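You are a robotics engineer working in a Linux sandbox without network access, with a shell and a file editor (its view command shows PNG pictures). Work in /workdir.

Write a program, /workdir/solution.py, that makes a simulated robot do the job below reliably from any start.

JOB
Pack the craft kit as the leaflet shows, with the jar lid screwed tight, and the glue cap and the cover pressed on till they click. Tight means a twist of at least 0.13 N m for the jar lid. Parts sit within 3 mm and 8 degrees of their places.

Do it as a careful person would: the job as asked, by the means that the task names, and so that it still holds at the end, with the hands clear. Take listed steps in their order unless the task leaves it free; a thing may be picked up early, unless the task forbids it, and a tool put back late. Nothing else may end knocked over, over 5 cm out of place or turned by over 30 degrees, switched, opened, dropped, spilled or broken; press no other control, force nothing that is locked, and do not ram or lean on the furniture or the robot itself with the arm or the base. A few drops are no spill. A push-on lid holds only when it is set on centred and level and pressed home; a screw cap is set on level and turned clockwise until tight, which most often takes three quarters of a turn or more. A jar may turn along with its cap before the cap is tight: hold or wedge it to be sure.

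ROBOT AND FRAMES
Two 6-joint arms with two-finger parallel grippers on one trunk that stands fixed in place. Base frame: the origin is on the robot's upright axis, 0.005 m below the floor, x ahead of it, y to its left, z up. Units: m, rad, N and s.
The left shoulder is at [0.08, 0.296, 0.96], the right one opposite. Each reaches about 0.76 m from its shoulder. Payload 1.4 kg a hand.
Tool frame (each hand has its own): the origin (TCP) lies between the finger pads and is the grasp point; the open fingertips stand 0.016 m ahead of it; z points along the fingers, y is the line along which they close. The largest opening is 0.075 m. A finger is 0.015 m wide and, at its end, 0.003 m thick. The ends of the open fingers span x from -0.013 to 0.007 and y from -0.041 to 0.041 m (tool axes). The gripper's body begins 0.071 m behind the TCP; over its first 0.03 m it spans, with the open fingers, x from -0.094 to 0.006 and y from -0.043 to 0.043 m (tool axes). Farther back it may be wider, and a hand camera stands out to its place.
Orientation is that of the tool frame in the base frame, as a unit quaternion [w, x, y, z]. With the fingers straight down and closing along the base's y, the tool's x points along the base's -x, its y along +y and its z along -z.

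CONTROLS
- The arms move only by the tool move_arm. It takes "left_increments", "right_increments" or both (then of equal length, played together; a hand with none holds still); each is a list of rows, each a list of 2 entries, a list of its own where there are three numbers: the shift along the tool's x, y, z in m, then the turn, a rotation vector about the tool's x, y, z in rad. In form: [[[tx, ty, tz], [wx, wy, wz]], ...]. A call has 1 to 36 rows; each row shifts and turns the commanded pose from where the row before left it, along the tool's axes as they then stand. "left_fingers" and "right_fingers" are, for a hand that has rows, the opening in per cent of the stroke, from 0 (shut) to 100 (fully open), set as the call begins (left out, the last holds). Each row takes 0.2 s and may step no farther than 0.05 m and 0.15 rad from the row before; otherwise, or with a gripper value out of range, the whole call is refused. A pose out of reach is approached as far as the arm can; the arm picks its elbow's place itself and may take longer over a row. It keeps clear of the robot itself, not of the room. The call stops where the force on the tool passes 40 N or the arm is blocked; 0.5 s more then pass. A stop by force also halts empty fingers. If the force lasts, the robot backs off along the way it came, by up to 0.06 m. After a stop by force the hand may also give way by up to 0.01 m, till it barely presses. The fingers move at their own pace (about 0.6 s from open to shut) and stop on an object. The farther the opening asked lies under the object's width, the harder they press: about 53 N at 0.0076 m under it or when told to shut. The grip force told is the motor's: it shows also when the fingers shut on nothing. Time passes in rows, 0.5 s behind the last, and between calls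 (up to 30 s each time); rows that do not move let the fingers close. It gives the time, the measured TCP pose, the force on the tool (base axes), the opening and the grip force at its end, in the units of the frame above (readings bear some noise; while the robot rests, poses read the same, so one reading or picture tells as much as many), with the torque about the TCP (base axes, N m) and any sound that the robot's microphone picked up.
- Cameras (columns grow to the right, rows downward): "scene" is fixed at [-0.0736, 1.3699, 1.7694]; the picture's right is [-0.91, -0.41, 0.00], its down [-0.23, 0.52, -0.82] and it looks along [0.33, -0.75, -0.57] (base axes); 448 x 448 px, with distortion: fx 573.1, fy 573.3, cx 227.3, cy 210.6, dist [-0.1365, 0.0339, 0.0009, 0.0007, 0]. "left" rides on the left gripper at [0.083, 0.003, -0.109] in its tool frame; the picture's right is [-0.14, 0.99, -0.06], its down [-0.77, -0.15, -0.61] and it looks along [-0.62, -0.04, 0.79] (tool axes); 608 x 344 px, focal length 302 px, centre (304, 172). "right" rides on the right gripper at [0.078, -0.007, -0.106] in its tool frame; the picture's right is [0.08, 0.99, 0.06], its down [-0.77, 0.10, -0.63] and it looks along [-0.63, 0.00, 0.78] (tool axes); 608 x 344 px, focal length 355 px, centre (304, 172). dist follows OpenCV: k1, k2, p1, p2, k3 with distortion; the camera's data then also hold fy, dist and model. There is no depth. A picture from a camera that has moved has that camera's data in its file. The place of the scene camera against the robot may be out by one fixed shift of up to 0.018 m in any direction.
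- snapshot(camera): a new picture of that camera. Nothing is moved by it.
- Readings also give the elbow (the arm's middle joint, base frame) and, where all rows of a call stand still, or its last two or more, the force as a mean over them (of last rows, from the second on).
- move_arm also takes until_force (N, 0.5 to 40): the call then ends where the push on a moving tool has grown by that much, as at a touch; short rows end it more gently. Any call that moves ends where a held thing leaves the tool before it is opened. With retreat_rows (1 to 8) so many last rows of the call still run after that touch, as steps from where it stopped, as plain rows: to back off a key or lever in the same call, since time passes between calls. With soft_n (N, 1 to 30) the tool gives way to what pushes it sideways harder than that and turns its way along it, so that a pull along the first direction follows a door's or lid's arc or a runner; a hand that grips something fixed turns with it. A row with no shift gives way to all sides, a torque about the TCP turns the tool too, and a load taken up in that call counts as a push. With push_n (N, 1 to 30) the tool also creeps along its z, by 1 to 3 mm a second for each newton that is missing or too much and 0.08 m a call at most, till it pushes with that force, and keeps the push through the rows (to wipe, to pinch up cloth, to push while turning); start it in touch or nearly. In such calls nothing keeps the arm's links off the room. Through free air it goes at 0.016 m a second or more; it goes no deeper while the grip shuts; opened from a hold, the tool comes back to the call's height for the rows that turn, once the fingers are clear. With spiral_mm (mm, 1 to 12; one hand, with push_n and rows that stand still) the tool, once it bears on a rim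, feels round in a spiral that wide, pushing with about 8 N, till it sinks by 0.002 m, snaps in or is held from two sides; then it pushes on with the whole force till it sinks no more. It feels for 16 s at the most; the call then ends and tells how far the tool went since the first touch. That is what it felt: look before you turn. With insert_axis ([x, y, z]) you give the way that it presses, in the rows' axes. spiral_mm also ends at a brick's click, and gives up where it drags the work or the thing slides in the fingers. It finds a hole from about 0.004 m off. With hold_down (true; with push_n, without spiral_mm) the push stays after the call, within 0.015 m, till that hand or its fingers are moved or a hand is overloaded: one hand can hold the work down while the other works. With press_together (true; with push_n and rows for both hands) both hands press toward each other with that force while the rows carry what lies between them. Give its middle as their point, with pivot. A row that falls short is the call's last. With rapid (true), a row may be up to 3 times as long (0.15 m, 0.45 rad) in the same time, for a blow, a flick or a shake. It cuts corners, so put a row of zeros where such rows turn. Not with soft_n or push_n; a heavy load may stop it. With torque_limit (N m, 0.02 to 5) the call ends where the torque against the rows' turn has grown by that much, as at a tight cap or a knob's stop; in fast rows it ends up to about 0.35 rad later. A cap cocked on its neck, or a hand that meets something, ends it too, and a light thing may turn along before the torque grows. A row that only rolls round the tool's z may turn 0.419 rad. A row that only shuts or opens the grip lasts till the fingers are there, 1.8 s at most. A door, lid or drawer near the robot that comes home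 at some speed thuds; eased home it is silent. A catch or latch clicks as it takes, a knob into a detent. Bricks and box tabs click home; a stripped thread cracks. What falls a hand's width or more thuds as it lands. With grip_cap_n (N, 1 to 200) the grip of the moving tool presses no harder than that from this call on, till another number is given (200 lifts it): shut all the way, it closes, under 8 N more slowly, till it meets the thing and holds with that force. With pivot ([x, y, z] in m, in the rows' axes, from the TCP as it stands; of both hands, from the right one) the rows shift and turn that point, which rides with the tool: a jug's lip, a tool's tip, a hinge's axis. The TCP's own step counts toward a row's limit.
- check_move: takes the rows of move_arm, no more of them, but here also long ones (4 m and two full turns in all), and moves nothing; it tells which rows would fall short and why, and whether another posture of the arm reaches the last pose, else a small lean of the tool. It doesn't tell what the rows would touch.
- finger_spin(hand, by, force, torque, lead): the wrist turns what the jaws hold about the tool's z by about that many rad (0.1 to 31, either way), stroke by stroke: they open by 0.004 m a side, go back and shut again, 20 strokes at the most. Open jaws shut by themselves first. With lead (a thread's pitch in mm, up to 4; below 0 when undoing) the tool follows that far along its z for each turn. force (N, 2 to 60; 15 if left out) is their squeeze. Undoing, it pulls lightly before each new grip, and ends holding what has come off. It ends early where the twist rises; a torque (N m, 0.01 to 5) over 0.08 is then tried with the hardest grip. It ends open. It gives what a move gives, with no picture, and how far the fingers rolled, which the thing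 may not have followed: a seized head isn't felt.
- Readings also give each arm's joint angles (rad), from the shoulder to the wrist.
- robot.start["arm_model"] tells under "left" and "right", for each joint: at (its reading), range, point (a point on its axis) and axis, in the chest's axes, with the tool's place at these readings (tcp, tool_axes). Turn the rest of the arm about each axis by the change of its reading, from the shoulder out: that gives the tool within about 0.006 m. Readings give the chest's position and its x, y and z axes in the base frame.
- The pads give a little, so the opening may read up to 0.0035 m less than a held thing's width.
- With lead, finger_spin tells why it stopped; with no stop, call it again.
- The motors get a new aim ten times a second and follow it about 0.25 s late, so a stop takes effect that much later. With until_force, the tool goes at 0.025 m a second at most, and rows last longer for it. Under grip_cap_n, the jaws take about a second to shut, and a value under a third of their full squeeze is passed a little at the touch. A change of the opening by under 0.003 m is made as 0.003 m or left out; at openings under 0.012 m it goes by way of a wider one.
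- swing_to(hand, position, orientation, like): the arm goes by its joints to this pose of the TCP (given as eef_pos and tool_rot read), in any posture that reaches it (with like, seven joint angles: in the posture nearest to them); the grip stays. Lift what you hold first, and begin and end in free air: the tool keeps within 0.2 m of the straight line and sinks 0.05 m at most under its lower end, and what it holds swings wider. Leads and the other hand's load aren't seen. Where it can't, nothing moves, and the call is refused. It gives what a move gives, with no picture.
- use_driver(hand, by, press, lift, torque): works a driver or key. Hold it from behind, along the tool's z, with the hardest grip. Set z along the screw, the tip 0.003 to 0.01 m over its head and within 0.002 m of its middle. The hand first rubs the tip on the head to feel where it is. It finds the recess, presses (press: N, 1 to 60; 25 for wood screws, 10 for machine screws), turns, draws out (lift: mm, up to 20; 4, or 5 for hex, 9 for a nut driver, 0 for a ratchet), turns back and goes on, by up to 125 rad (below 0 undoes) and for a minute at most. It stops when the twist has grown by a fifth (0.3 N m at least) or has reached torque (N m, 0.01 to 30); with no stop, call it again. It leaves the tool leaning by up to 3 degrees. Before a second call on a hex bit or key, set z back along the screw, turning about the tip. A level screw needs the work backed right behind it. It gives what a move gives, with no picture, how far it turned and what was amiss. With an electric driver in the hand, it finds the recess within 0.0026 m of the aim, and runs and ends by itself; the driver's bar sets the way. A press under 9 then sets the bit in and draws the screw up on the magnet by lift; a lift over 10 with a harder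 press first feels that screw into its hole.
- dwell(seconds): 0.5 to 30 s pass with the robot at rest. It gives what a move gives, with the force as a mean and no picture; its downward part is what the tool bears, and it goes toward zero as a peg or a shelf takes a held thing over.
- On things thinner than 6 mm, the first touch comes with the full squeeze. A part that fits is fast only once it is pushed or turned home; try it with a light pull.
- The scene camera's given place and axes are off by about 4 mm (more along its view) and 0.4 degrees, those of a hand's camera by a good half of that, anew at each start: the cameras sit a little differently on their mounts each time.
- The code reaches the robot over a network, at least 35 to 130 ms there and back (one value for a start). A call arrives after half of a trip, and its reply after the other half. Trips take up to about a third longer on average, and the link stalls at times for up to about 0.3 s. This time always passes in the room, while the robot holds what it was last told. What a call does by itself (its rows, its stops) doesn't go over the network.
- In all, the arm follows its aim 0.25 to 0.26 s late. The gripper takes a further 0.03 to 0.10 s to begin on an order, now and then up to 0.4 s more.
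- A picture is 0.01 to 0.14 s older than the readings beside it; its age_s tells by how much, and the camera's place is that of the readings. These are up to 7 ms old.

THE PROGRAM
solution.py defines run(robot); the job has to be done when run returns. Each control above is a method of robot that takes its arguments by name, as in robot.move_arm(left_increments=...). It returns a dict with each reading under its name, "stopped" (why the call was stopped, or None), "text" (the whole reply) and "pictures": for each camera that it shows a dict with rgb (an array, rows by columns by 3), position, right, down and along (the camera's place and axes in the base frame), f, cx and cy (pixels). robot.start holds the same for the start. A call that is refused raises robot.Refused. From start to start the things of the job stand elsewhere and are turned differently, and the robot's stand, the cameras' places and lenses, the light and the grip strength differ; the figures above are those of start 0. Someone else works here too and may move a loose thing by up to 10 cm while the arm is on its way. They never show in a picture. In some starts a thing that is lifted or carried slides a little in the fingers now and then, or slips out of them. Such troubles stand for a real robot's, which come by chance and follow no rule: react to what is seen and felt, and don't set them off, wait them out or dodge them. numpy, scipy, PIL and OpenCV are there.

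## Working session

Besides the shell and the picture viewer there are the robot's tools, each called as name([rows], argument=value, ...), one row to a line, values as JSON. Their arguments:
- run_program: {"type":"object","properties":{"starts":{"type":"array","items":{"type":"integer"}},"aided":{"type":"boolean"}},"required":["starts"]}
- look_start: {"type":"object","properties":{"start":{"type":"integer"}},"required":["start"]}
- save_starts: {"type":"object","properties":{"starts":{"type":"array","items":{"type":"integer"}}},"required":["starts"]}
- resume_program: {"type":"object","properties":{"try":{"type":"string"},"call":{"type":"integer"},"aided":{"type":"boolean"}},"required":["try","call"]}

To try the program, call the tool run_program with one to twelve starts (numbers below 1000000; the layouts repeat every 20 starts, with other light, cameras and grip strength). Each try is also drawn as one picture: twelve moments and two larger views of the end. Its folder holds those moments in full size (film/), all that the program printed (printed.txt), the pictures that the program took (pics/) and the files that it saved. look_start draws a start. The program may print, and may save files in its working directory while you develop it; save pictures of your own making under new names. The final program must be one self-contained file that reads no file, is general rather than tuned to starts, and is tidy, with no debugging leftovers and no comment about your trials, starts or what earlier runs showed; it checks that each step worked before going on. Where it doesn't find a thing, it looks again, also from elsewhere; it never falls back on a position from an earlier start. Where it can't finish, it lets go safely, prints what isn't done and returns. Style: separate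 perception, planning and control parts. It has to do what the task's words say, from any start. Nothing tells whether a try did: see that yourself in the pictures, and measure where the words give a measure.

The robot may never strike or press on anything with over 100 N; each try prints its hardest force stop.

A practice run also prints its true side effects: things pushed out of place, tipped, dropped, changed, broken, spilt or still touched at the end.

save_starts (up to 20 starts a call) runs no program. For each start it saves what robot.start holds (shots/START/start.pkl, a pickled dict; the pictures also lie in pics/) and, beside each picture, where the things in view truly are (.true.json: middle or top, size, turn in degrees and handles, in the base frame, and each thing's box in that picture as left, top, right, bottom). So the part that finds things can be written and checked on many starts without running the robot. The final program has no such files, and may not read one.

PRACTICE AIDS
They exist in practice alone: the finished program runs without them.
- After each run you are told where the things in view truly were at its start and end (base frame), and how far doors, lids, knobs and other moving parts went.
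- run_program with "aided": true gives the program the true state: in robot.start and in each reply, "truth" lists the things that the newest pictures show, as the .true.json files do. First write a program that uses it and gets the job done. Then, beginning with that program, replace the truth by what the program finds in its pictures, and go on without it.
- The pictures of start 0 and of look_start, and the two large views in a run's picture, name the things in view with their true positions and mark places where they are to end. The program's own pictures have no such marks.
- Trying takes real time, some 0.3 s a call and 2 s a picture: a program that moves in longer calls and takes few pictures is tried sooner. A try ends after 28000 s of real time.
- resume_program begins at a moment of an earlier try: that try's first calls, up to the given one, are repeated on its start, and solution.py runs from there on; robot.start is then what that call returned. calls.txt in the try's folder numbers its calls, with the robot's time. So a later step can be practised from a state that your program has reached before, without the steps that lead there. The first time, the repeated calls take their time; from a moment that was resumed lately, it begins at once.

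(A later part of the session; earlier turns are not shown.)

View /workdir/v/ov0.png

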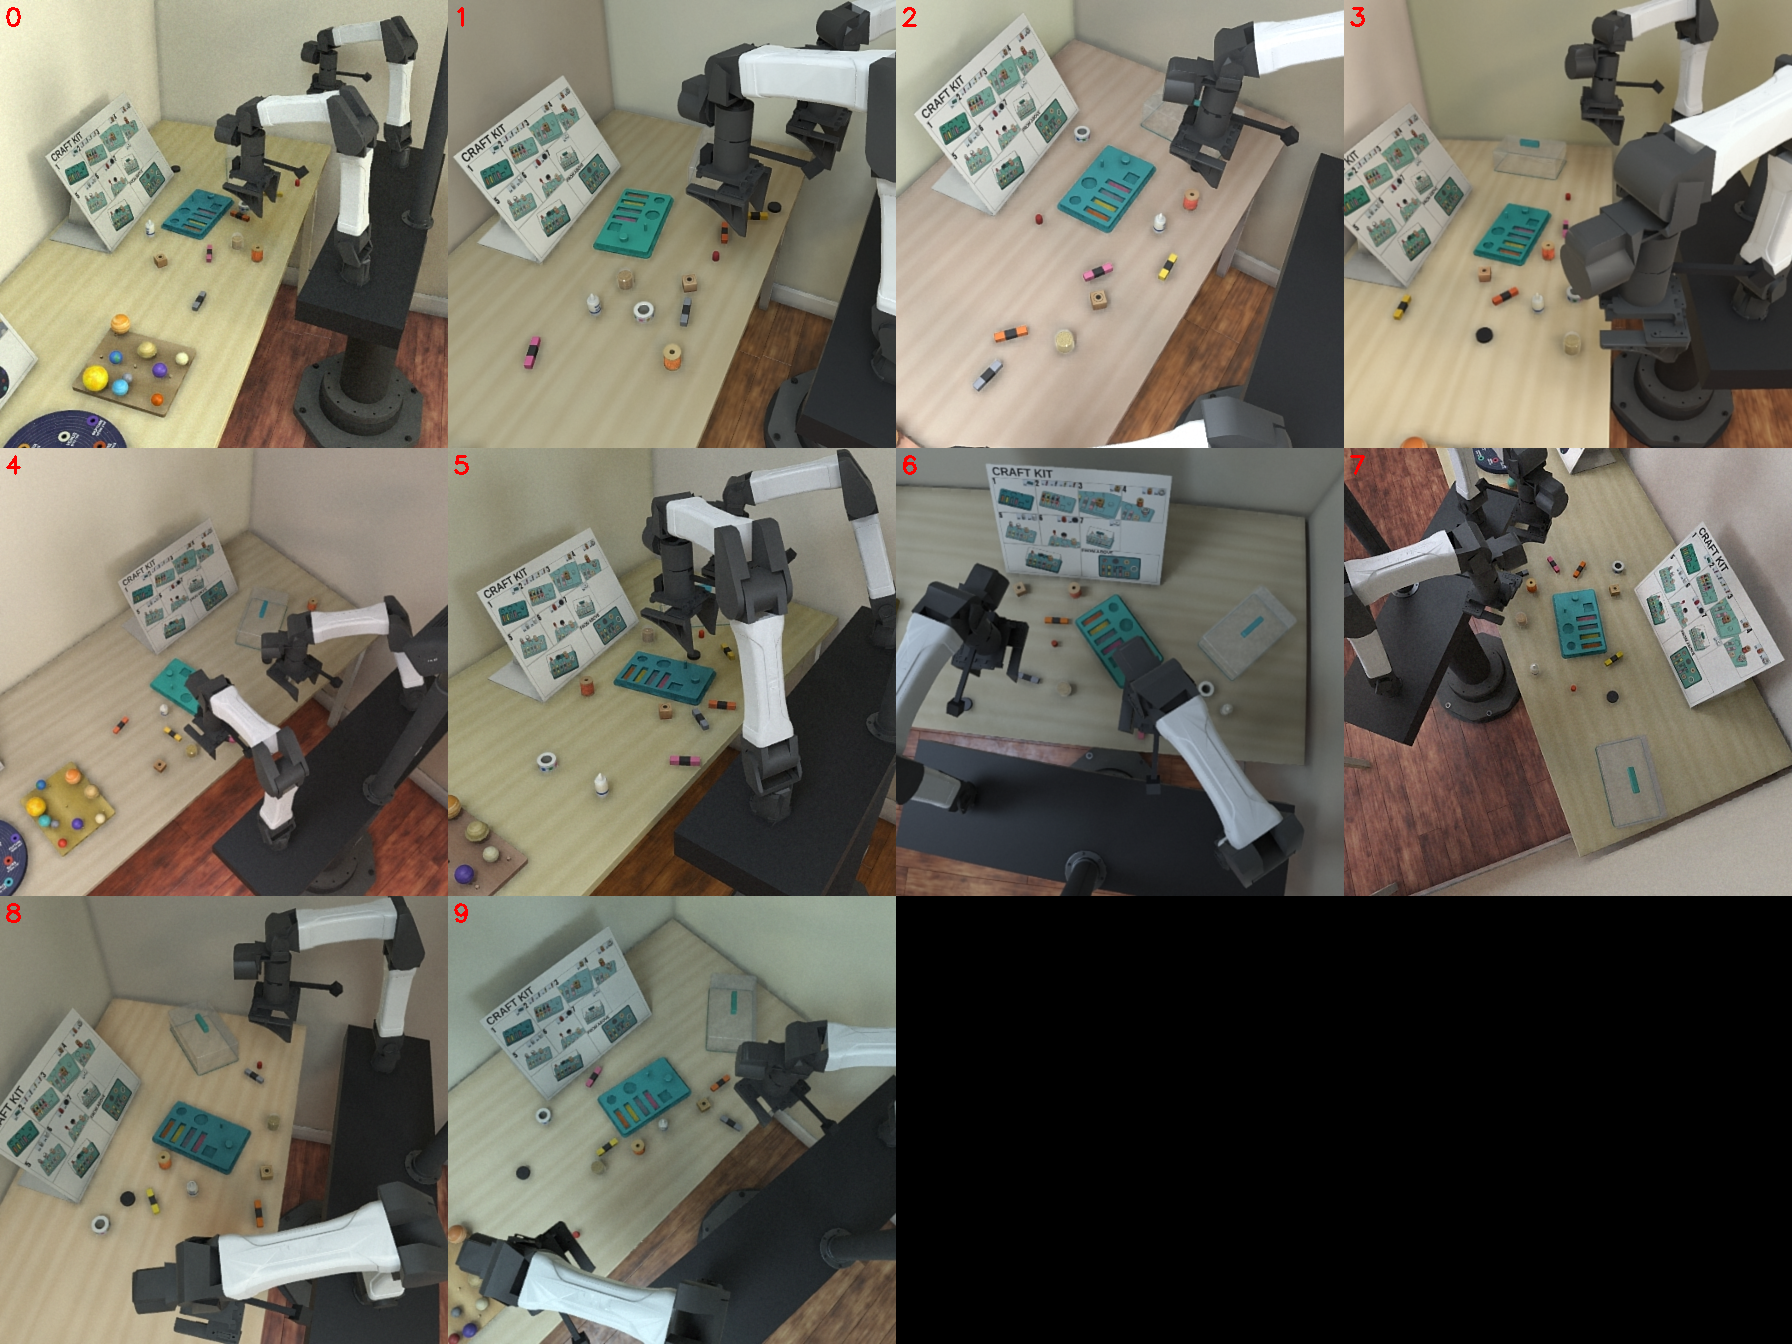

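View /workdir/v/ov1.png

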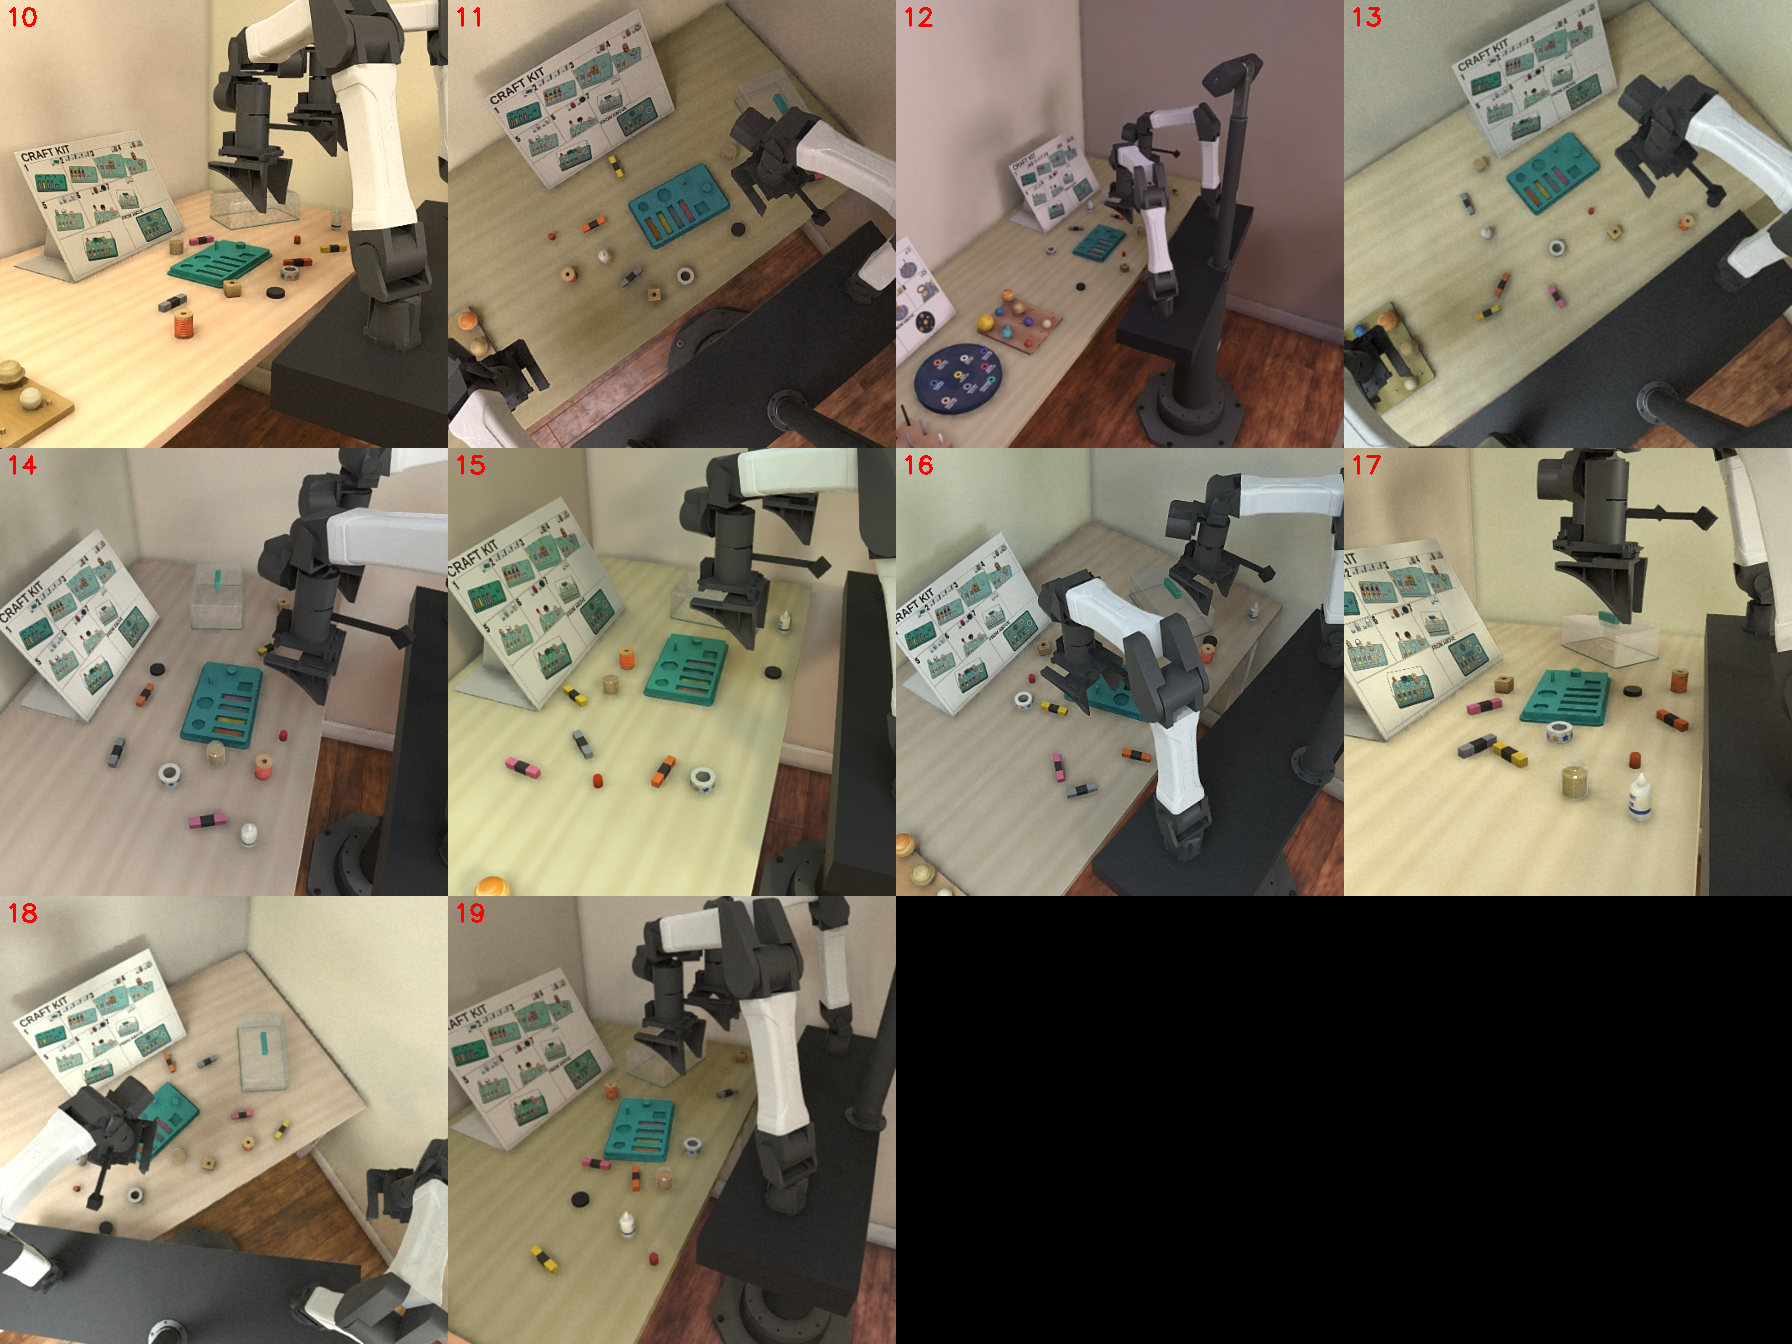

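```bash
cd /workdir; python3 - <<'E'
import json,collections
S=collections.defaultdict(list)
for i in range(20):
    T={}
    for c in('scene','left','right'):
        for t in json.load(open(f'/workdir/shots/{i}/pics/000_{c}.true.json'))['things']:
            T[t['name']]=t
            if set(t)-{'name','centre','size','yaw','tilt','foot_top_z','box'}: print(t)
    for n,t in T.items(): S[n].append('x'.join(str(round(s*1000)) for s in t['size']))
for n,v in S.items(): print(n,' '.join(v))
E
```

```text
kit base 228x143x39 227x142x39 229x143x39 228x142x39 227x142x39 230x143x39 223x140x38 234x146x40 239x150x41 235x147x40 232x145x40 239x150x41 225x140x38 223x139x38 236x148x40 233x145x40 237x148x41 232x145x40 235x147x40 231x145x40
chalk pastel 14x63x14 14x62x14 14x63x14 14x63x14 14x62x14 14x63x14 14x61x14 15x64x15 15x66x15 15x65x15 14x64x14 15x66x15 14x62x14 14x61x14 15x65x15 15x64x15 15x65x15 14x64x14 15x64x15 14x64x14
glue bottle 25x25x57 25x25x57 25x25x57 25x25x57 25x25x57 25x25x57 24x24x56 25x25x58 26x26x60 25x25x59 25x25x58 26x26x60 24x24x56 24x24x56 26x26x59 25x25x58 26x26x59 25x25x58 25x25x59 25x25x58
glitter jar 34x34x41 34x34x41 34x34x41 34x34x41 34x34x41 34x34x41 34x34x40 35x35x42 36x36x43 35x35x42 35x35x42 36x36x43 34x34x40 33x33x40 35x35x42 35x35x42 36x36x43 35x35x42 35x35x42 35x35x41
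yarn spool 32x32x40 32x32x40 32x32x40 32x32x40 32x32x40 33x33x40 32x32x39 33x33x41 34x34x42 33x33x41 33x33x41 34x34x42 32x32x39 32x32x39 33x33x41 33x33x41 34x34x42 33x33x41 33x33x41 33x33x40
sticker roll 40x40x19 40x40x19 40x40x19 40x40x19 40x40x19 40x40x19 39x39x19 41x41x19 42x42x20 41x41x20 41x41x19 42x42x20 39x39x19 39x39x19 41x41x20 41x41x19 42x42x20 41x41x19 41x41x20 40x40x19
stamp block 29x29x26 28x28x26 29x29x26 28x28x26 28x28x26 29x29x26 28x28x25 29x29x26 30x30x27 29x29x26 29x29x26 30x30x27 28x28x25 28x28x25 30x30x27 29x29x26 30x30x27 29x29x26 29x29x26 29x29x26
bottle cap 17x17x19 17x17x19 17x17x19 17x17x19 17x17x19 17x17x19 16x16x19 17x17x19 18x18x20 17x17x20 17x17x19 18x18x20 16x16x19 16x16x19 17x17x20 17x17x19 17x17x20 17x17x19 17x17x20 17x17x19
jar lid 35x35x10 35x35x10 35x35x10 35x35x10 35x35x10 35x35x11 34x34x10 36x36x11 37x37x11 36x36x11 36x36x11 37x37x11 35x35x10 34x34x10 36x36x11 36x36x11 37x37x11 36x36x11 36x36x11 36x36x11
kit cover 223x137x97 222x136x96 223x138x97 222x137x96 222x137x96 224x138x97 218x134x95 228x141x99 234x144x101 230x141x99 226x140x98 234x144x101 220x135x95 218x134x94 231x142x100 227x140x98 232x143x100 226x139x98 229x141x99 226x139x98
venus ball 28x28x27 28x28x27 28x28x27 28x28x27 28x28x27 28x28x27 28x28x27 28x28x27
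neptune ball 33x33x32 33x33x32 33x33x32 33x33x32 33x33x32 33x33x32
saturn ball 44x44x35 44x44x35 44x44x35 44x44x35 44x44x35 44x44x35 44x44x35
leaflet 440x202x278
```

```bash
cd /workdir; cat > solution.py <<'E'
import numpy as np, pickle, os, time
from scipy.spatial.transform import Rotation as Rot
def q2R(q): return Rot.from_quat([q[1],q[2],q[3],q[0]]).as_matrix()
DOWN=np.diag([-1.,1,-1])
def Rz(a): return Rot.from_rotvec([0,0,a]).as_matrix()
def Ry(a): return Rot.from_rotvec([0,a,0]).as_matrix()
LOG=[]
def run(robot):
    st=robot.start
    print(os.getcwd(), [a for a in dir(robot) if not a.startswith('_')])
    print(st.get('truth'))
    cmd={h:(np.array(st[h+'_eef_pos']),q2R(st[h+'_tool_rot'])) for h in('left','right')}
    def go(h,p,R,**kw):
        p0,R0=cmd[h]; p=np.array(p,float)
        w=Rot.from_matrix(R0.T@R).as_rotvec()
        n=int(max(np.linalg.norm(p-p0)/0.04,np.linalg.norm(w)/0.13))+1
        rows=[];Rc=R0
        for i in range(n):
            rows.append([(Rc.T@(p-p0)/n).tolist(),(w/n).tolist()]); Rc=Rc@Rot.from_rotvec(w/n).as_matrix()
        t=time.time()
        r=robot.move_arm(**{h+'_increments':rows},**kw)
        cmd[h]=(p,R)
        print('go',h,p,'err',np.round(1000*(r[h+'_eef_pos']-p),1),np.round(np.degrees(Rot.from_matrix(q2R(r[h+'_tool_rot'])@R.T).as_rotvec()),2),r['stopped'],list(r['pictures']),r['time'],round(time.time()-t,2),r[h+'_wrist_force'])
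        LOG.append(r)
        return r
    def snap(c):
        t=time.time()
        r=robot.snapshot(camera=c); LOG.append(r); print('snap',round(time.time()-t,2),list(r)); return r
    r=go('left',[0.5,0.1,0.95],Ry(-0.5)@DOWN); print(r['text'])
    r=snap('left'); print(r['text']); print(r.get('truth'))
    go('left',[0.5,0.1,0.95],Ry(-0.5)@DOWN)
    go('left',[0.5,0.1,0.95],Ry(-0.5)@DOWN)
    go('left',[0.66,0.12,1.06],Ry(-0.8)@DOWN); snap('left')
    go('left',[0.74,0.2,1.06],Ry(-0.8)@DOWN); snap('left')
    go('left',[0.74,0.04,1.06],Ry(-0.8)@DOWN); snap('left')
    go('left',[0.70,0.04,0.98],Ry(-0.7)@DOWN); snap('left')
    go('left',[0.70,0.2,0.98],Ry(-0.7)@DOWN); snap('left')
    go('left',[0.6,0.074,0.9],DOWN); snap('left')
    go('left',[0.6,0.074,0.85],DOWN); snap('left')
    go('left',[0.6,0.074,0.82],DOWN); snap('left')
    go('left',[0.6,0.074,0.9],Ry(0.4)@DOWN); snap('left')
    go('left',[0.42,0.18,0.83],DOWN); snap('left')
    go('left',[0.42,0.18,0.83],DOWN,left_fingers=0); snap('left')
    go('right',[0.55,-0.215,0.92],DOWN); snap('right'); snap('scene')
    pickle.dump(LOG,open('log.pkl','wb'))
E
```

```text
(no output)
```

run_program(starts=[0], aided=true)

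```text
start 0: the program ran to its end; ended at 20 s after 29 calls; force stops 1, the hardest at 72 N; side effects: the hand isn't clear of ck spool; picture: runs/004_start0/film.png
truly, at the start (base frame, m): kit base middle [0.588, 0.074, 0.764], turned -92.0 degrees; chalk pastel middle [0.464, 0.04, 0.752], turned -100.0 degrees; chalk pastel middle [0.415, -0.121, 0.752], turned 105.0 degrees; chalk pastel middle [0.414, 0.426, 0.752], turned 3.0 degrees; chalk pastel middle [0.472, 0.243, 0.752], turned -157.0 degrees; glue bottle middle [0.67, 0.228, 0.773], turned 165.0 degrees; glitter jar middle [0.417, 0.175, 0.765], turned -108.0 degrees; yarn spool middle [0.345, 0.202, 0.765], turned -150.0 degrees; sticker roll middle [0.47, -0.014, 0.754], turned 114.0 degrees; stamp block middle [0.578, 0.331, 0.758], turned -127.0 degrees; bottle cap middle [0.363, -0.214, 0.754], turned -15.0 degrees; jar lid middle [0.78, -0.135, 0.75], turned 38.0 degrees; kit cover middle [0.546, -0.215, 0.793], turned -65.0 degrees; venus ball middle [0.359, 0.626, 0.77], turned -89.0 degrees
truly, at the end (base frame, m): kit base middle [0.588, 0.074, 0.764], turned -92.0 degrees; chalk pastel middle [0.464, 0.04, 0.752], turned -100.0 degrees; chalk pastel middle [0.415, -0.121, 0.752], turned 105.0 degrees; chalk pastel middle [0.414, 0.426, 0.752], turned 3.0 degrees; chalk pastel middle [0.472, 0.243, 0.752], turned -157.0 degrees; glue bottle middle [0.67, 0.228, 0.773], turned 165.0 degrees; glitter jar middle [0.482, 0.166, 0.765], turned -111.0 degrees; yarn spool middle [0.354, 0.228, 0.765], turned -176.0 degrees; sticker roll middle [0.47, -0.014, 0.754], turned 114.0 degrees; stamp block middle [0.578, 0.331, 0.758], turned -127.0 degrees; bottle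 cap middle [0.363, -0.214, 0.754], turned -15.0 degrees; jar lid middle [0.78, -0.135, 0.75], turned 38.0 degrees; kit cover middle [0.546, -0.215, 0.793], turned -65.0 degrees; venus ball middle [0.359, 0.626, 0.77], turned -89.0 degrees; saturn ball middle [0.442, 0.638, 0.774], turned -89.0 degrees; jupiter ball middle [0.536, 0.598, 0.78], turned -100.0 degrees
.208, 0.287], 'yaw': -85.0, 'tilt': 0, 'foot_top_z': [0.745, 1.032]}]
go left [0.5  0.1  0.95] err [-0.4  0.2 -0.4] [-0.05  0.16 -0.25] None [] 3.0 0.42 [-3.7, 2.1, -1.9]
go left [0.5  0.1  0.95] err [-0.4  0.2 -0.4] [-0.05  0.16 -0.25] None [] 3.7 0.41 [-3.9, 1.8, -0.8]
go left [0.66 0.12 1.06] err [-60.1  -7.3 -42.4] [-0.41  6.21  0.08] None [] 5.2 0.82 [-2.4, 0.5, 0.7]
snap 0.55 ['stopped', 'text', 'taken', 'truth', 'pictures']
go left [0.74 0.2  1.06] err [-136.2  -78.9  -44.3] [-0.18  6.32  0.42] None [] 6.0 0.44 [-1.6, -0.2, -0.3]
snap 0.31 ['stopped', 'text', 'taken', 'truth', 'pictures']
go left [0.74 0.04 1.06] err [-136.6   77.7  -44.9] [-0.26  6.21  0.02] None [] 6.8 0.43 [-0.7, 0.5, 1.2]
snap 0.29 ['stopped', 'text', 'taken', 'truth', 'pictures']
go left [0.7  0.04 0.98] err [-146.    79.   -40.1] [ 0.59  6.75 -0.27] None [] 8.0 0.75 [7.8, -3.9, 1.4]
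snap 0.38 ['stopped', 'text', 'taken', 'truth', 'pictures']
go left [0.7  0.2  0.98] err [-149.3   76.8  -39.1] [0.03 6.86 0.25] None [] 9.6 0.83 [5.7, -1.6, 1.2]
snap 0.52 ['stopped', 'text', 'taken', 'truth', 'pictures']
go left [0.6   0.074 0.9  ] err [-155.7   79.8  -27.1] [ 0.34  5.96 -0.46] None [] 11.4 0.98 [-3.1, 1.2, -0.9]
snap 0.57 ['stopped', 'text', 'taken', 'truth', 'pictures']
go left [0.6   0.074 0.85 ] err [-160.1   78.8  -26. ] [ 0.23  6.19 -0.23] None [] 12.4 0.57 [0.0, 0.4, 2.3]
snap 0.36 ['stopped', 'text', 'taken', 'truth', 'pictures']
go left [0.6   0.074 0.82 ] err [-162.7   77.7  -27.7] [ 0.23  6.19 -0.11] None [] 13.2 0.5 [-2.1, 1.0, 1.7]
snap 0.34 ['stopped', 'text', 'taken', 'truth', 'pictures']
go left [0.6   0.074 0.9  ] err [-161.4   77.   -71. ] [ 0.05 -6.24  0.22] None [] 14.4 0.64 [-7.1, 2.2, -0.7]
snap 0.37 ['stopped', 'text', 'taken', 'truth', 'pictures']
go left [0.42 0.18 0.83] err [-111.3   47.5  -67.6] [-3.1  -6.76  0.57] stopped in row 6 (left hand): the force on the tool passed its limit at 72 N (the readings are from after the stop); the commanded pose is now the measured one [] 16.6 1.29 [-0.7, -0.5, 7.4]
snap 0.58 ['stopped', 'text', 'taken', 'truth', 'pictures']
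go left [0.42 0.18 0.83] err [-115.    50.6  -67.4] [-2.06 -5.96  0.69] None [] 17.8 0.77 [0.7, 1.0, 0.5]
snap 0.37 ['stopped', 'text', 'taken', 'truth', 'pictures']
go right [ 0.55  -0.215  0.92 ] err [-56.6 -42.1  11.4] [ 0.11 -0.92  0.46] None [] 19.8 1.23 [-4.4, -0.2, -1.0]
snap 0.45 ['stopped', 'text', 'taken', 'truth', 'pictures']
snap 0.46 ['stopped', 'text', 'taken', 'truth', 'pictures']
```

```bash
cd /workdir/runs/004_start0; ls -R . | head -100; cut -c1-1500 printed.txt | head -60; cat calls.txt | cut -c1-200
```

```text
.:
calls.txt
film
film.png
log.pkl
pics
printed.txt
solution.py

./film:
00_0s.png
01_0s.png
02_5s.png
03_5s.png
04_11s.png
05_11s.png
06_17s.png
07_17s.png
08_20s.png
09_20s.png
10_20s.png
11_20s.png

./pics:
000_left.json
000_left.png
000_right.json
000_right.png
000_scene.json
000_scene.png
002_left.json
002_left.png
007_left.json
007_left.png
009_left.json
009_left.png
011_left.json
011_left.png
013_left.json
013_left.png
015_left.json
015_left.png
018_left.json
018_left.png
020_left.json
020_left.png
022_left.json
022_left.png
024_left.json
024_left.png
027_left.json
027_left.png
029_left.json
029_left.png
031_right.json
031_right.png
032_scene.json
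032_scene.png
/workdir/runs/004_start0 ['Refused', 'start']
[{'name': 'kit base', 'centre': [0.588, 0.074, 0.764], 'size': [0.228, 0.143, 0.039], 'yaw': -92.0, 'tilt': 0, 'foot_top_z': [0.745, 0.784]}, {'name': 'chalk pastel', 'centre': [0.464, 0.04, 0.752], 'size': [0.014, 0.063, 0.014], 'yaw': -100.0, 'tilt': 0, 'foot_top_z': [0.745, 0.759]}, {'name': 'chalk pastel', 'centre': [0.415, -0.121, 0.752], 'size': [0.014, 0.063, 0.014], 'yaw': 105.0, 'tilt': 0, 'foot_top_z': [0.745, 0.759]}, {'name': 'chalk pastel', 'centre': [0.414, 0.426, 0.752], 'size': [0.014, 0.063, 0.014], 'yaw': 3.0, 'tilt': 0, 'foot_top_z': [0.745, 0.759]}, {'name': 'chalk pastel', 'centre': [0.472, 0.243, 0.752], 'size': [0.014, 0.063, 0.014], 'yaw': -157.0, 'tilt': 0, 'foot_top_z': [0.745, 0.759]}, {'name': 'glue bottle', 'centre': [0.67, 0.228, 0.773], 'size': [0.025, 0.025, 0.057], 'yaw': 165.0, 'tilt': 0, 'foot_top_z': [0.745, 0.802]}, {'name': 'glitter jar', 'centre': [0.417, 0.175, 0.765], 'size': [0.034, 0.034, 0.041], 'yaw': -108.0, 'tilt': 0, 'foot_top_z': [0.745, 0.786]}, {'name': 'yarn spool', 'centre': [0.345, 0.202, 0.765], 'size': [0.032, 0.032, 0.04], 'yaw': -150.0, 'tilt': 0, 'foot_top_z': [0.745, 0.785]}, {'name': 'sticker roll', 'centre': [0.47, -0.014, 0.754], 'size': [0.04, 0.04, 0.019], 'yaw': 114.0, 'tilt': 0, 'foot_top_z': [0.745, 0.764]}, {'name': 'stamp block', 'centre': [0.578, 0.331, 0.758], 'size': [0.029, 0.029, 0.026], 'yaw': -127.0, 'tilt': 0, 'foot_top_z': [0.745, 0.771]}, {'name': 'bottle cap', 'centre': [0.363, -0.214, 0.754], 's
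go left [0.5  0.1  0.95] err [-0.8  0.1 -0.6] [-0.03  0.27 -0.36] None [] 2.1 1.26 [-4.7, 2.8, -1.9]
time: 2.1
left_eef_pos: [0.4992, 0.1001, 0.9494]
left_tool_rot: [0.245, 0.003, 0.969, -0.001]
left_wrist_force: [-4.7, 2.8, -1.9]
left_moment: [-0.01, 0.04, -0.06]
left_opening: 0.075
left_gripper_force: 0.0
left_joint angles: [0.464, 0.565, 0.0, 1.244, 0.881, 1.784, 0.41]
left_elbow: [0.204, 0.2279, 1.1831]
right_eef_pos: [0.2951, -0.4032, 0.9602]
right_tool_rot: [-0.004, 0.003, 1.0, -0.003]
right_wrist_force: [0.7, -0.8, 0.5]
right_moment: [0.01, -0.02, 0.0]
right_opening: 0.075
right_gripper_force: 0.0
right_joint angles: [-0.349, 0.103, 0.0, 1.796, 1.246, 1.58, -0.344]
right_elbow: [0.1041, -0.3161, 1.223]
left joints allow a turn about the tool's z of: [2.443, -1.571]
chest position: [-0.0001, 0.0003, 0.9601]
chest axes: [[1.0, 0.0, 0.0], [0.0, 1.0, 0.0], [0.0, 0.0, 1.0]]
snap 0.56 ['stopped', 'text', 'taken', 'truth', 'pictures']
taken
[{'name': 'kit base', 'centre': [0.588, 0.074, 0.764], 'size': [0.228, 0.143, 0.039], 'yaw': -92.0, 'tilt': 0, 'foot_top_z': [0.745, 0.784]}, {'name': 'chalk pastel', 'centre': [0.464, 0.04, 0.752], 'size': [0.014, 0.063, 0.014], 'yaw': -100.0, 'tilt': 0, 'foot_top_z': [0.745, 0.759]}, {'name': 'chalk pastel', 'centre': [0.415, -0.121, 0.752], 'size': [0.014, 0.063, 0.014], 'yaw': 105.0, 'tilt': 0, 'foot_top_z': [0.745, 0.759]}, {'name': 'chalk pastel', 'centre': [0.414, 0.426, 0.752], 'size': [0.014, 0.063, 0.014], 'yaw': 3.0, 'tilt': 0, 'foot_top_z': [0.745, 0.759]}, {'name': 'chalk pastel', 'centre': [0.472, 0.243, 0.752], 'size': [0.014, 0.063, 0.014], 'yaw': -157.0, 'tilt': 0, 'foot_top_z': [0.745, 0.759]}, {'name': 'glue bottle', 'centre': [0.67, 0.228, 0.773], 'size': [0.025, 0.025, 0.057], 'yaw': 165.0, 'tilt': 0, 'foot_top_z':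 [0.745, 0.802]}, {'name': 'glitter jar', 'centre': [0.417, 0.175, 0.765], 'size': [0.034, 0.034, 0.041], 'yaw': -108.0, 'tilt': 0, 'foot_top_z': [0.745, 0.786]}, {'name': 'yarn spool', 'centre': [0.345, 0.202, 0.765], 'size': [0.032, 0.032, 0.04], 'yaw': -150.0, 'tilt': 0, 'foot_top_z': [0.745, 0.785]}, {'name': 'sticker roll', 'centre': [0.47, -0.014, 0.754], 'size': [0.04, 0.04, 0.019], 'yaw': 114.0, 'tilt': 0, 'foot_top_z': [0.745, 0.764]}, {'name': 'stamp block', 'centre': [0.578, 0.331, 0.758], 'size': [0.029, 0.029, 0.026], 'yaw': -127.0, 'tilt': 0, 'foot_top_z': [0.745, 0.771]}, {'name': 'bottle cap', 'centre': [0.363, -0.214, 0.754], 's
go left [0.5  0.1  0.95] err [-0.4  0.2 -0.4] [-0.05  0.16 -0.25] None [] 3.0 0.42 [-3.7, 2.1, -1.9]
go left [0.5  0.1  0.95] err [-0.4  0.2 -0.4] [-0.05  0.16 -0.25] None [] 3.7 0.41 [-3.9, 1.8, -0.8]
go left [0.66 0.12 1.06] err [-60.1  -7.3 -42.4] [-0.41  6.21  0.08] None [] 5.2 0.82 [-2.4, 0.5, 0.7]
snap 0.55 ['stopped', 'text', 'taken', 'truth', 'pictures']
go left [0.74 0.2  1.06] err [-136.2  -78.9  -44.3] [-0.18  6.32  0.42] None [] 6.0 0.44 [-1.6, -0.2, -0.3]
snap 0.31 ['stopped', 'text', 'taken', 'truth', 'pictures']
go left [0.74 0.04 1.06] err [-136.6   77.7  -44.9] [-0.26  6.21  0.02] None [] 6.8 0.43 [-0.7, 0.5, 1.2]
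snap 0.29 ['stopped', 'text', 'taken', 'truth', 'pictures']
go left [0.7  0.04 0.98] err [-146.    79.   -40.1] [ 0.59  6.75 -0.27] None [] 8.0 0.75 [7.8, -3.9, 1.4]
snap 0.38 ['stopped', 'text', 'taken', 'truth', 'pictures']
go left [0.7  0.2  0.98] err [-149.3   76.8  -39.1] [0.03 6.86 0.25] None [] 9.6 0.83 [5.7, -1.6, 1.2]
snap 0.52 ['stopped', 'text', 'taken', 'truth', 'pictures']
go left [0.6   0.074 0.9  ] err [-155.7   79.8  -27.1] [ 0.34  5.96 -0.46] None [] 11.4 0.98 [-3.1, 1.2, -0.9]
snap 0.57 ['stopped', 'text', 'taken', 'truth', 'pictures']
go left [0.6   0.074 0.85 ] err [-160.1   78.8  -26. ] [ 0.23  6.19 -0.23] None [] 12.4 0.57 [0.0, 0.4, 2.3]
snap 0.36 ['stopped', 'text', 'taken', 'truth', 'pictures']
go left [0.6   0.074 0.82 ] err [-162.7   77.7  -27.7] [ 0.23  6.19 -0.11] None [] 13.2 0.5 [-2.1, 1.0, 1.7]
snap 0.34 ['stopped', 'text', 'taken', 'truth', 'pictures']
go left [0.6   0.074 0.9  ] err [-161.4   77.   -71. ] [ 0.05 -6.24  0.22] None [] 14.4 0.64 [-7.1, 2.2, -0.7]
snap 0.37 ['stopped', 'text', 'taken', 'truth', 'pictures']
go left [0.42 0.18 0.83] err [-111.3   47.5  -67.6] [-3.1  -6.76  0.57] stopped in row 6 (left hand): the force on the tool passed its limit at 72 N (the readings are from after the stop); the commanded pose is now the measured one [] 16.6 1.29 [-0.7, -0.5, 7.4]
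snap 0.58 ['stopped', 'text', 'taken', 'truth', 'pictures']
go left [0.42 0.18 0.83] err [-115.    50.6  -67.4] [-2.06 -5.96  0.69] None [] 17.8 0.77 [0.7, 1.0, 0.5]
snap 0.37 ['stopped', 'text', 'taken', 'truth', 'pictures']
go right [ 0.55  -0.215  0.92 ] err [-56.6 -42.1  11.4] [ 0.11 -0.92  0.46] None [] 19.8 1.23 [-4.4, -0.2, -1.0]
snap 0.45 ['stopped', 'text', 'taken', 'truth', 'pictures']
snap 0.46 ['stopped', 'text', 'taken', 'truth', 'pictures']
1 2.1 s move_arm
2 2.2 s snapshot
3 3.0 s move_arm
4 3.7 s move_arm
5 5.2 s move_arm
6 5.2 s snapshot
7 6.0 s move_arm
8 6.0 s snapshot
9 6.8 s move_arm
10 6.8 s snapshot
11 8.0 s move_arm
12 8.1 s snapshot
13 9.6 s move_arm
14 9.6 s snapshot
15 11.4 s move_arm
16 11.4 s snapshot
17 12.4 s move_arm
18 12.4 s snapshot
19 13.2 s move_arm
20 13.2 s snapshot
21 14.4 s move_arm
22 14.4 s snapshot
23 16.6 s move_arm
24 16.6 s snapshot
25 17.8 s move_arm
26 17.8 s snapshot
27 19.8 s move_arm
28 19.8 s snapshot
29 19.9 s snapshot
```

View /workdir/runs/004_start0/film.png

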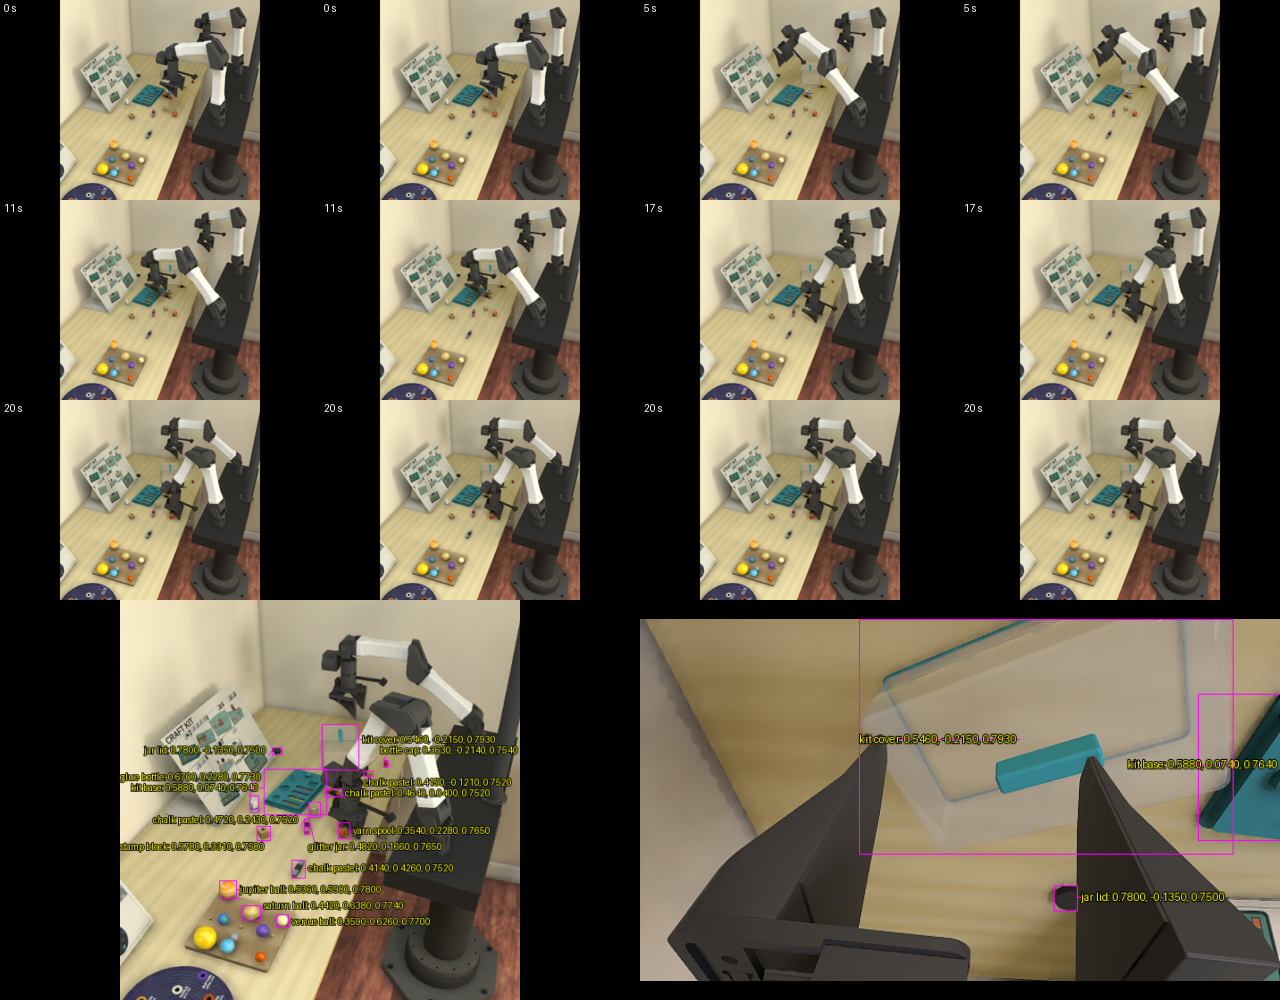

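```bash
cd /workdir; cat > dev/mont.py <<'E'
import sys,cv2,numpy as np,os
# mont.py out cols scale rot files...
out,cols,sc,rot=sys.argv[1],int(sys.argv[2]),float(sys.argv[3]),int(sys.argv[4])
ims=[]
for f in sys.argv[5:]:
    im=cv2.imread(f)
    if rot: im=im[::-1,::-1]
    if im.shape[:2]!=(344,608):
        k=344/im.shape[0]; im=cv2.resize(im,None,fx=k,fy=k); t=np.zeros((344,608,3),np.uint8); t[:,:min(608,im.shape[1])]=im[:344,:608]; im=t
    im=cv2.resize(im,None,fx=sc,fy=sc,interpolation=cv2.INTER_CUBIC if sc>1 else cv2.INTER_AREA)
    cv2.putText(im,os.path.basename(f)[:-4],(4,14),0,0.45,(0,0,255),1)
    ims.append(im)
while len(ims)%cols: ims.append(ims[0]*0)
cv2.imwrite(out,np.vstack([np.hstack(ims[i:i+cols]) for i in range(0,len(ims),cols)]))
E
python3 dev/mont.py v/a.png 1 2.2 1 runs/004_start0/pics/007_left.png; python3 - <<'E'
import pickle
L=pickle.load(open('/workdir/runs/004_start0/log.pkl','rb'))
print(L[4]['text'][-900:]); print(list(L[4])); print(L[26]['text'][-700:])
E
```

```text
 1.0176]
left_tool_rot: [0.339, -0.002, 0.941, -0.003]
left_wrist_force: [-2.4, 0.5, 0.7]
left_moment: [-0.06, -0.05, 0.03]
left_opening: 0.075
left_gripper_force: 0.1
left_joint angles: [0.379, 0.988, 0.0, 0.295, 1.201, 1.805, 0.304]
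left_elbow: [0.283, 0.2108, 1.1049]
left hand out of reach, approached as far as the arm can: row 4 (row 4: the arm can't take that pose from this posture; short by 0.036 m and 0.052 rad)
right_eef_pos: [0.2951, -0.4032, 0.9602]
right_tool_rot: [-0.004, 0.003, 1.0, -0.003]
right_wrist_force: [0.9, -0.4, 0.6]
right_moment: [-0.01, 0.01, -0.02]
right_opening: 0.075
right_gripper_force: 0.1
right_joint angles: [-0.349, 0.103, 0.0, 1.796, 1.246, 1.58, -0.344]
right_elbow: [0.1041, -0.3161, 1.223]
left joints allow a turn about the tool's z of: [0.0, -0.175]
chest position: [-0.0001, 0.0003, 0.9601]
chest axes: [[1.0, 0.0, 0.0], [0.0, 1.0, 0.0], [0.0, 0.0, 1.0]]
['stopped', 'text', 'time', 'left_eef_pos', 'left_tool_rot', 'left_wrist_force', 'left_moment', 'left_opening', 'left_gripper_force', 'left_joint angles', 'left_elbow', 'left hand out of reach, approached as far as the arm can', 'right_eef_pos', 'right_tool_rot', 'right_wrist_force', 'right_moment', 'right_opening', 'right_gripper_force', 'right_joint angles', 'right_elbow', "left joints allow a turn about the tool's z of", 'chest position', 'chest axes', 'truth', 'pictures']
t_elbow: [0.174, 0.2739, 1.206]
right_eef_pos: [0.4934, -0.2571, 0.9314]
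right_tool_rot: [0.008, -0.004, 1.0, 0.001]
right_wrist_force: [-4.4, -0.2, -1.0]
right_moment: [0.02, -0.06, 0.04]
right_opening: 0.075
right_gripper_force: 0.1
right_joint angles: [0.091, 0.911, 0.0, 0.698, 1.517, 1.571, 0.082]
right_elbow: [0.2882, -0.279, 1.1221]
right hand out of reach, approached as far as the arm can: row 7 (row 7: joint 4 at its end (1 is at the shoulder); short by 0.032 m and 0.0 rad)
right joints allow a turn about the tool's z of: [1.92, -2.094]
chest position: [-0.0001, 0.0003, 0.9601]
chest axes: [[1.0, 0.0001, 0.0], [-0.0001, 1.0, 0.0], [0.0, 0.0, 1.0]]
stops so far: 1, the hardest at 72 N
```

View /workdir/v/a.png

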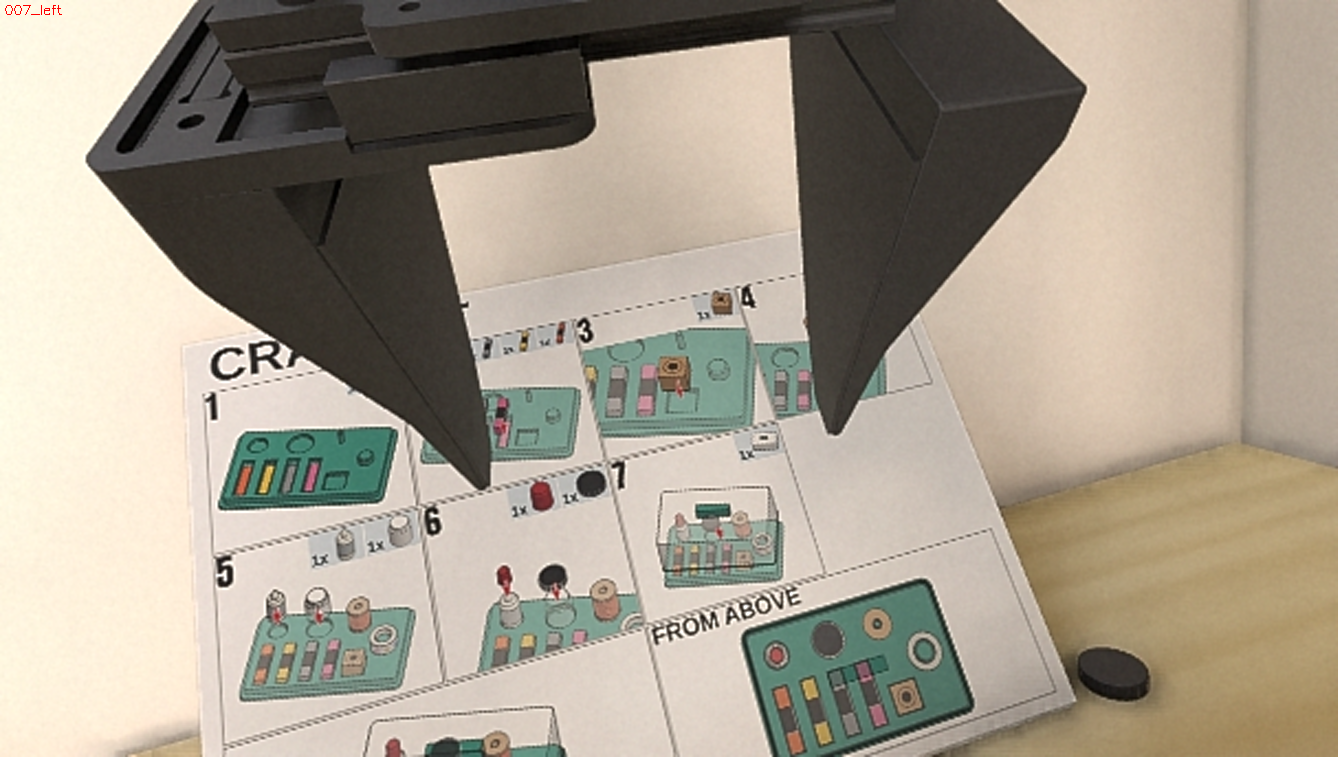

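```bash
cd /workdir; pip list 2>/dev/null | head -40; which gcc g++ cc; cat > dev/kin.py <<'E'
import numpy as np
from scipy.spatial.transform import Rotation as Rot
def q2R(q): return Rot.from_quat([q[1],q[2],q[3],q[0]]).as_matrix()
def rv(v): return Rot.from_rotvec(v).as_matrix()
def logR(R): return Rot.from_matrix(R).as_rotvec()
def Rz(a): return rv([0,0,a])
def Ry(a): return rv([0,a,0])
def Rx(a): return rv([a,0,0])
DOWN=np.diag([-1.,1,-1])
def tool(head,lean=0,side=0): return Rz(head)@Ry(-lean)@Rx(side)@DOWN
L1,L2,L3,L4,OFF,E0=0.264,0.2522,0.0739,0.1664,0.044,0.24
class Kin:
    def __init__(s,h,m):
        s.m=m; s.sg=-1 if h=='left' else 1
        s.root=np.array([0.06,-0.3*s.sg,0.96]); s.rng=np.array(m['range'])
    def fk(s,q):
        m=s.m; R=np.eye(3); t=np.zeros(3)
        for a,p,q0,qq in zip(m['axis'],m['point'],m['at'],q):
            Ri=rv(np.array(a)*(qq-q0)); p=np.array(p)
            t=t+R@(p-Ri@p); R=R@Ri
        return R@np.array(m['tcp'])+t+[0,0,0.96], R@np.array(m['tool_axes']).T
    def ik(s,p,R):
        W=p-OFF*R[:,0]-L4*R[:,2]-s.root
        yaw=np.arctan2(W[1],W[0]); M=Rz(-yaw)@R
        z=M[:,2]; side=np.arcsin(np.clip(z[1],-1,1)); ph=np.arctan2(z[0],z[2])%(2*np.pi)
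        r=np.hypot(W[0],W[1])-0.02-L3*np.sin(ph); h=W[2]-L3*np.cos(ph)
        c=(r*r+h*h-L1*L1-L2*L2)/(2*L1*L2)
        if abs(c)>1: return None
        e=np.arccos(c); q1=np.arctan2(r,h)-np.arctan2(L2*np.sin(e),L1+L2*np.cos(e))
        N=(Ry(ph)@Rx(-side)).T@M
        roll=np.arctan2(N[1,0],N[0,0])
        return np.array([s.sg*yaw,q1,0,e+E0,ph-q1-e-E0,np.pi/2-s.sg*side,s.sg*roll])
    def ok(s,p,R,m=0.02):
        q=s.ik(p,R)
        if q is None or q[3]<E0+0.15: return False
        i=[0,1,3,4,5,6]
        return bool(np.all(q[i]>s.rng[i,0]+m) and np.all(q[i]<s.rng[i,1]-m))
if __name__=='__main__':
    import pickle
    st=pickle.load(open('shots/0/start.pkl','rb')); L=pickle.load(open('runs/004_start0/log.pkl','rb'))
    for h in('left','right'):
        K=Kin(h,st['arm_model'][h])
        for r in L:
            if 'time' not in r: continue
            p=np.array(r[h+'_eef_pos']);R=q2R(r[h+'_tool_rot']);q=np.array(r[h+'_joint angles'])
            p2,R2=K.fk(q); q2=K.ik(p,R)
            if h=='left' or r is L[26] or r is L[0]: print(h,np.round((p2-p)*1000,1),np.round(np.degrees(logR(R2@R.T)),2),None if q2 is None else np.round(q2-q,3))
E
python3 dev/kin.py
```

```text
left [0.  0.3 0.3] [ 0.07 -0.06  0.1 ] [-0.     0.001  0.    -0.    -0.    -0.002 -0.001]
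left [-0.2  0.1  0.4] [ 0.07  0.   -0.01] [-0.     0.     0.     0.001 -0.002 -0.001  0.   ]
left [-0.2  0.1  0.4] [ 0.07  0.   -0.01] [-0.     0.     0.     0.001 -0.002 -0.001  0.   ]
left [ 0.2 -0.   0.1] [-0.03 -0.04  0.05] [ 0.     0.001  0.    -0.001  0.001 -0.    -0.001]
left [0.1 0.7 0.3] [-0.04  0.   -0.04] None
left [ 0.1 -0.1 -0.1] [ 0.04  0.06 -0.04] [-0.    -0.029  0.     0.059 -0.031  0.     0.001]
left [-0.1 -0.   0.5] [-0.11  0.01  0.08] [ 0.     0.001  0.     0.001 -0.001  0.001 -0.002]
left [ 0.1 -0.2 -0. ] [-0.01  0.05 -0.11] [-0.    -0.001  0.     0.002 -0.002  0.001  0.001]
left [0.5 0.4 0.1] [ 0.01 -0.15  0.13] [ 0.001  0.002  0.    -0.002  0.003 -0.001 -0.001]
left [ 0.3  0.2 -0.1] [ 0.02 -0.03  0.03] [ 0.001 -0.     0.     0.     0.001 -0.    -0.   ]
left [0.1 0.8 0.1] [0.07 0.02 0.03] [ 0.001  0.     0.    -0.    -0.001 -0.001  0.001]
left [-0.1  0.4 -0.3] [ 0.05  0.06 -0.05] [ 0.    -0.001  0.    -0.001  0.    -0.001  0.001]
left [ 0.4 -0.   0.2] [ 0.02 -0.02  0.14] [ 0.    -0.     0.     0.001 -0.001 -0.001 -0.002]
left [-0.8  0.3 -0.2] [ 0.    0.17 -0.04] [ 0.001 -0.001  0.    -0.001 -0.002  0.001  0.001]
left [-0.8  0.2 -0.2] [ 0.    0.17 -0.04] [ 0.    -0.001  0.    -0.001 -0.002  0.001  0.001]
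right [0.  0.3 0.2] [-0.08 -0.1   0.06] [-0.001  0.002  0.    -0.002  0.001 -0.001 -0.   ]
right [0.  0.3 0.1] [-0.04  0.03  0.06] [-0.001 -0.002  0.     0.003 -0.002 -0.001  0.   ]which: no gcc in (/usr/local/sbin:/usr/local/bin:/usr/sbin:/usr/bin:/sbin:/bin)
which: no g++ in (/usr/local/sbin:/usr/local/bin:/usr/sbin:/usr/bin:/sbin:/bin)
which: no cc in (/usr/local/sbin:/usr/local/bin:/usr/sbin:/usr/bin:/sbin:/bin)
```

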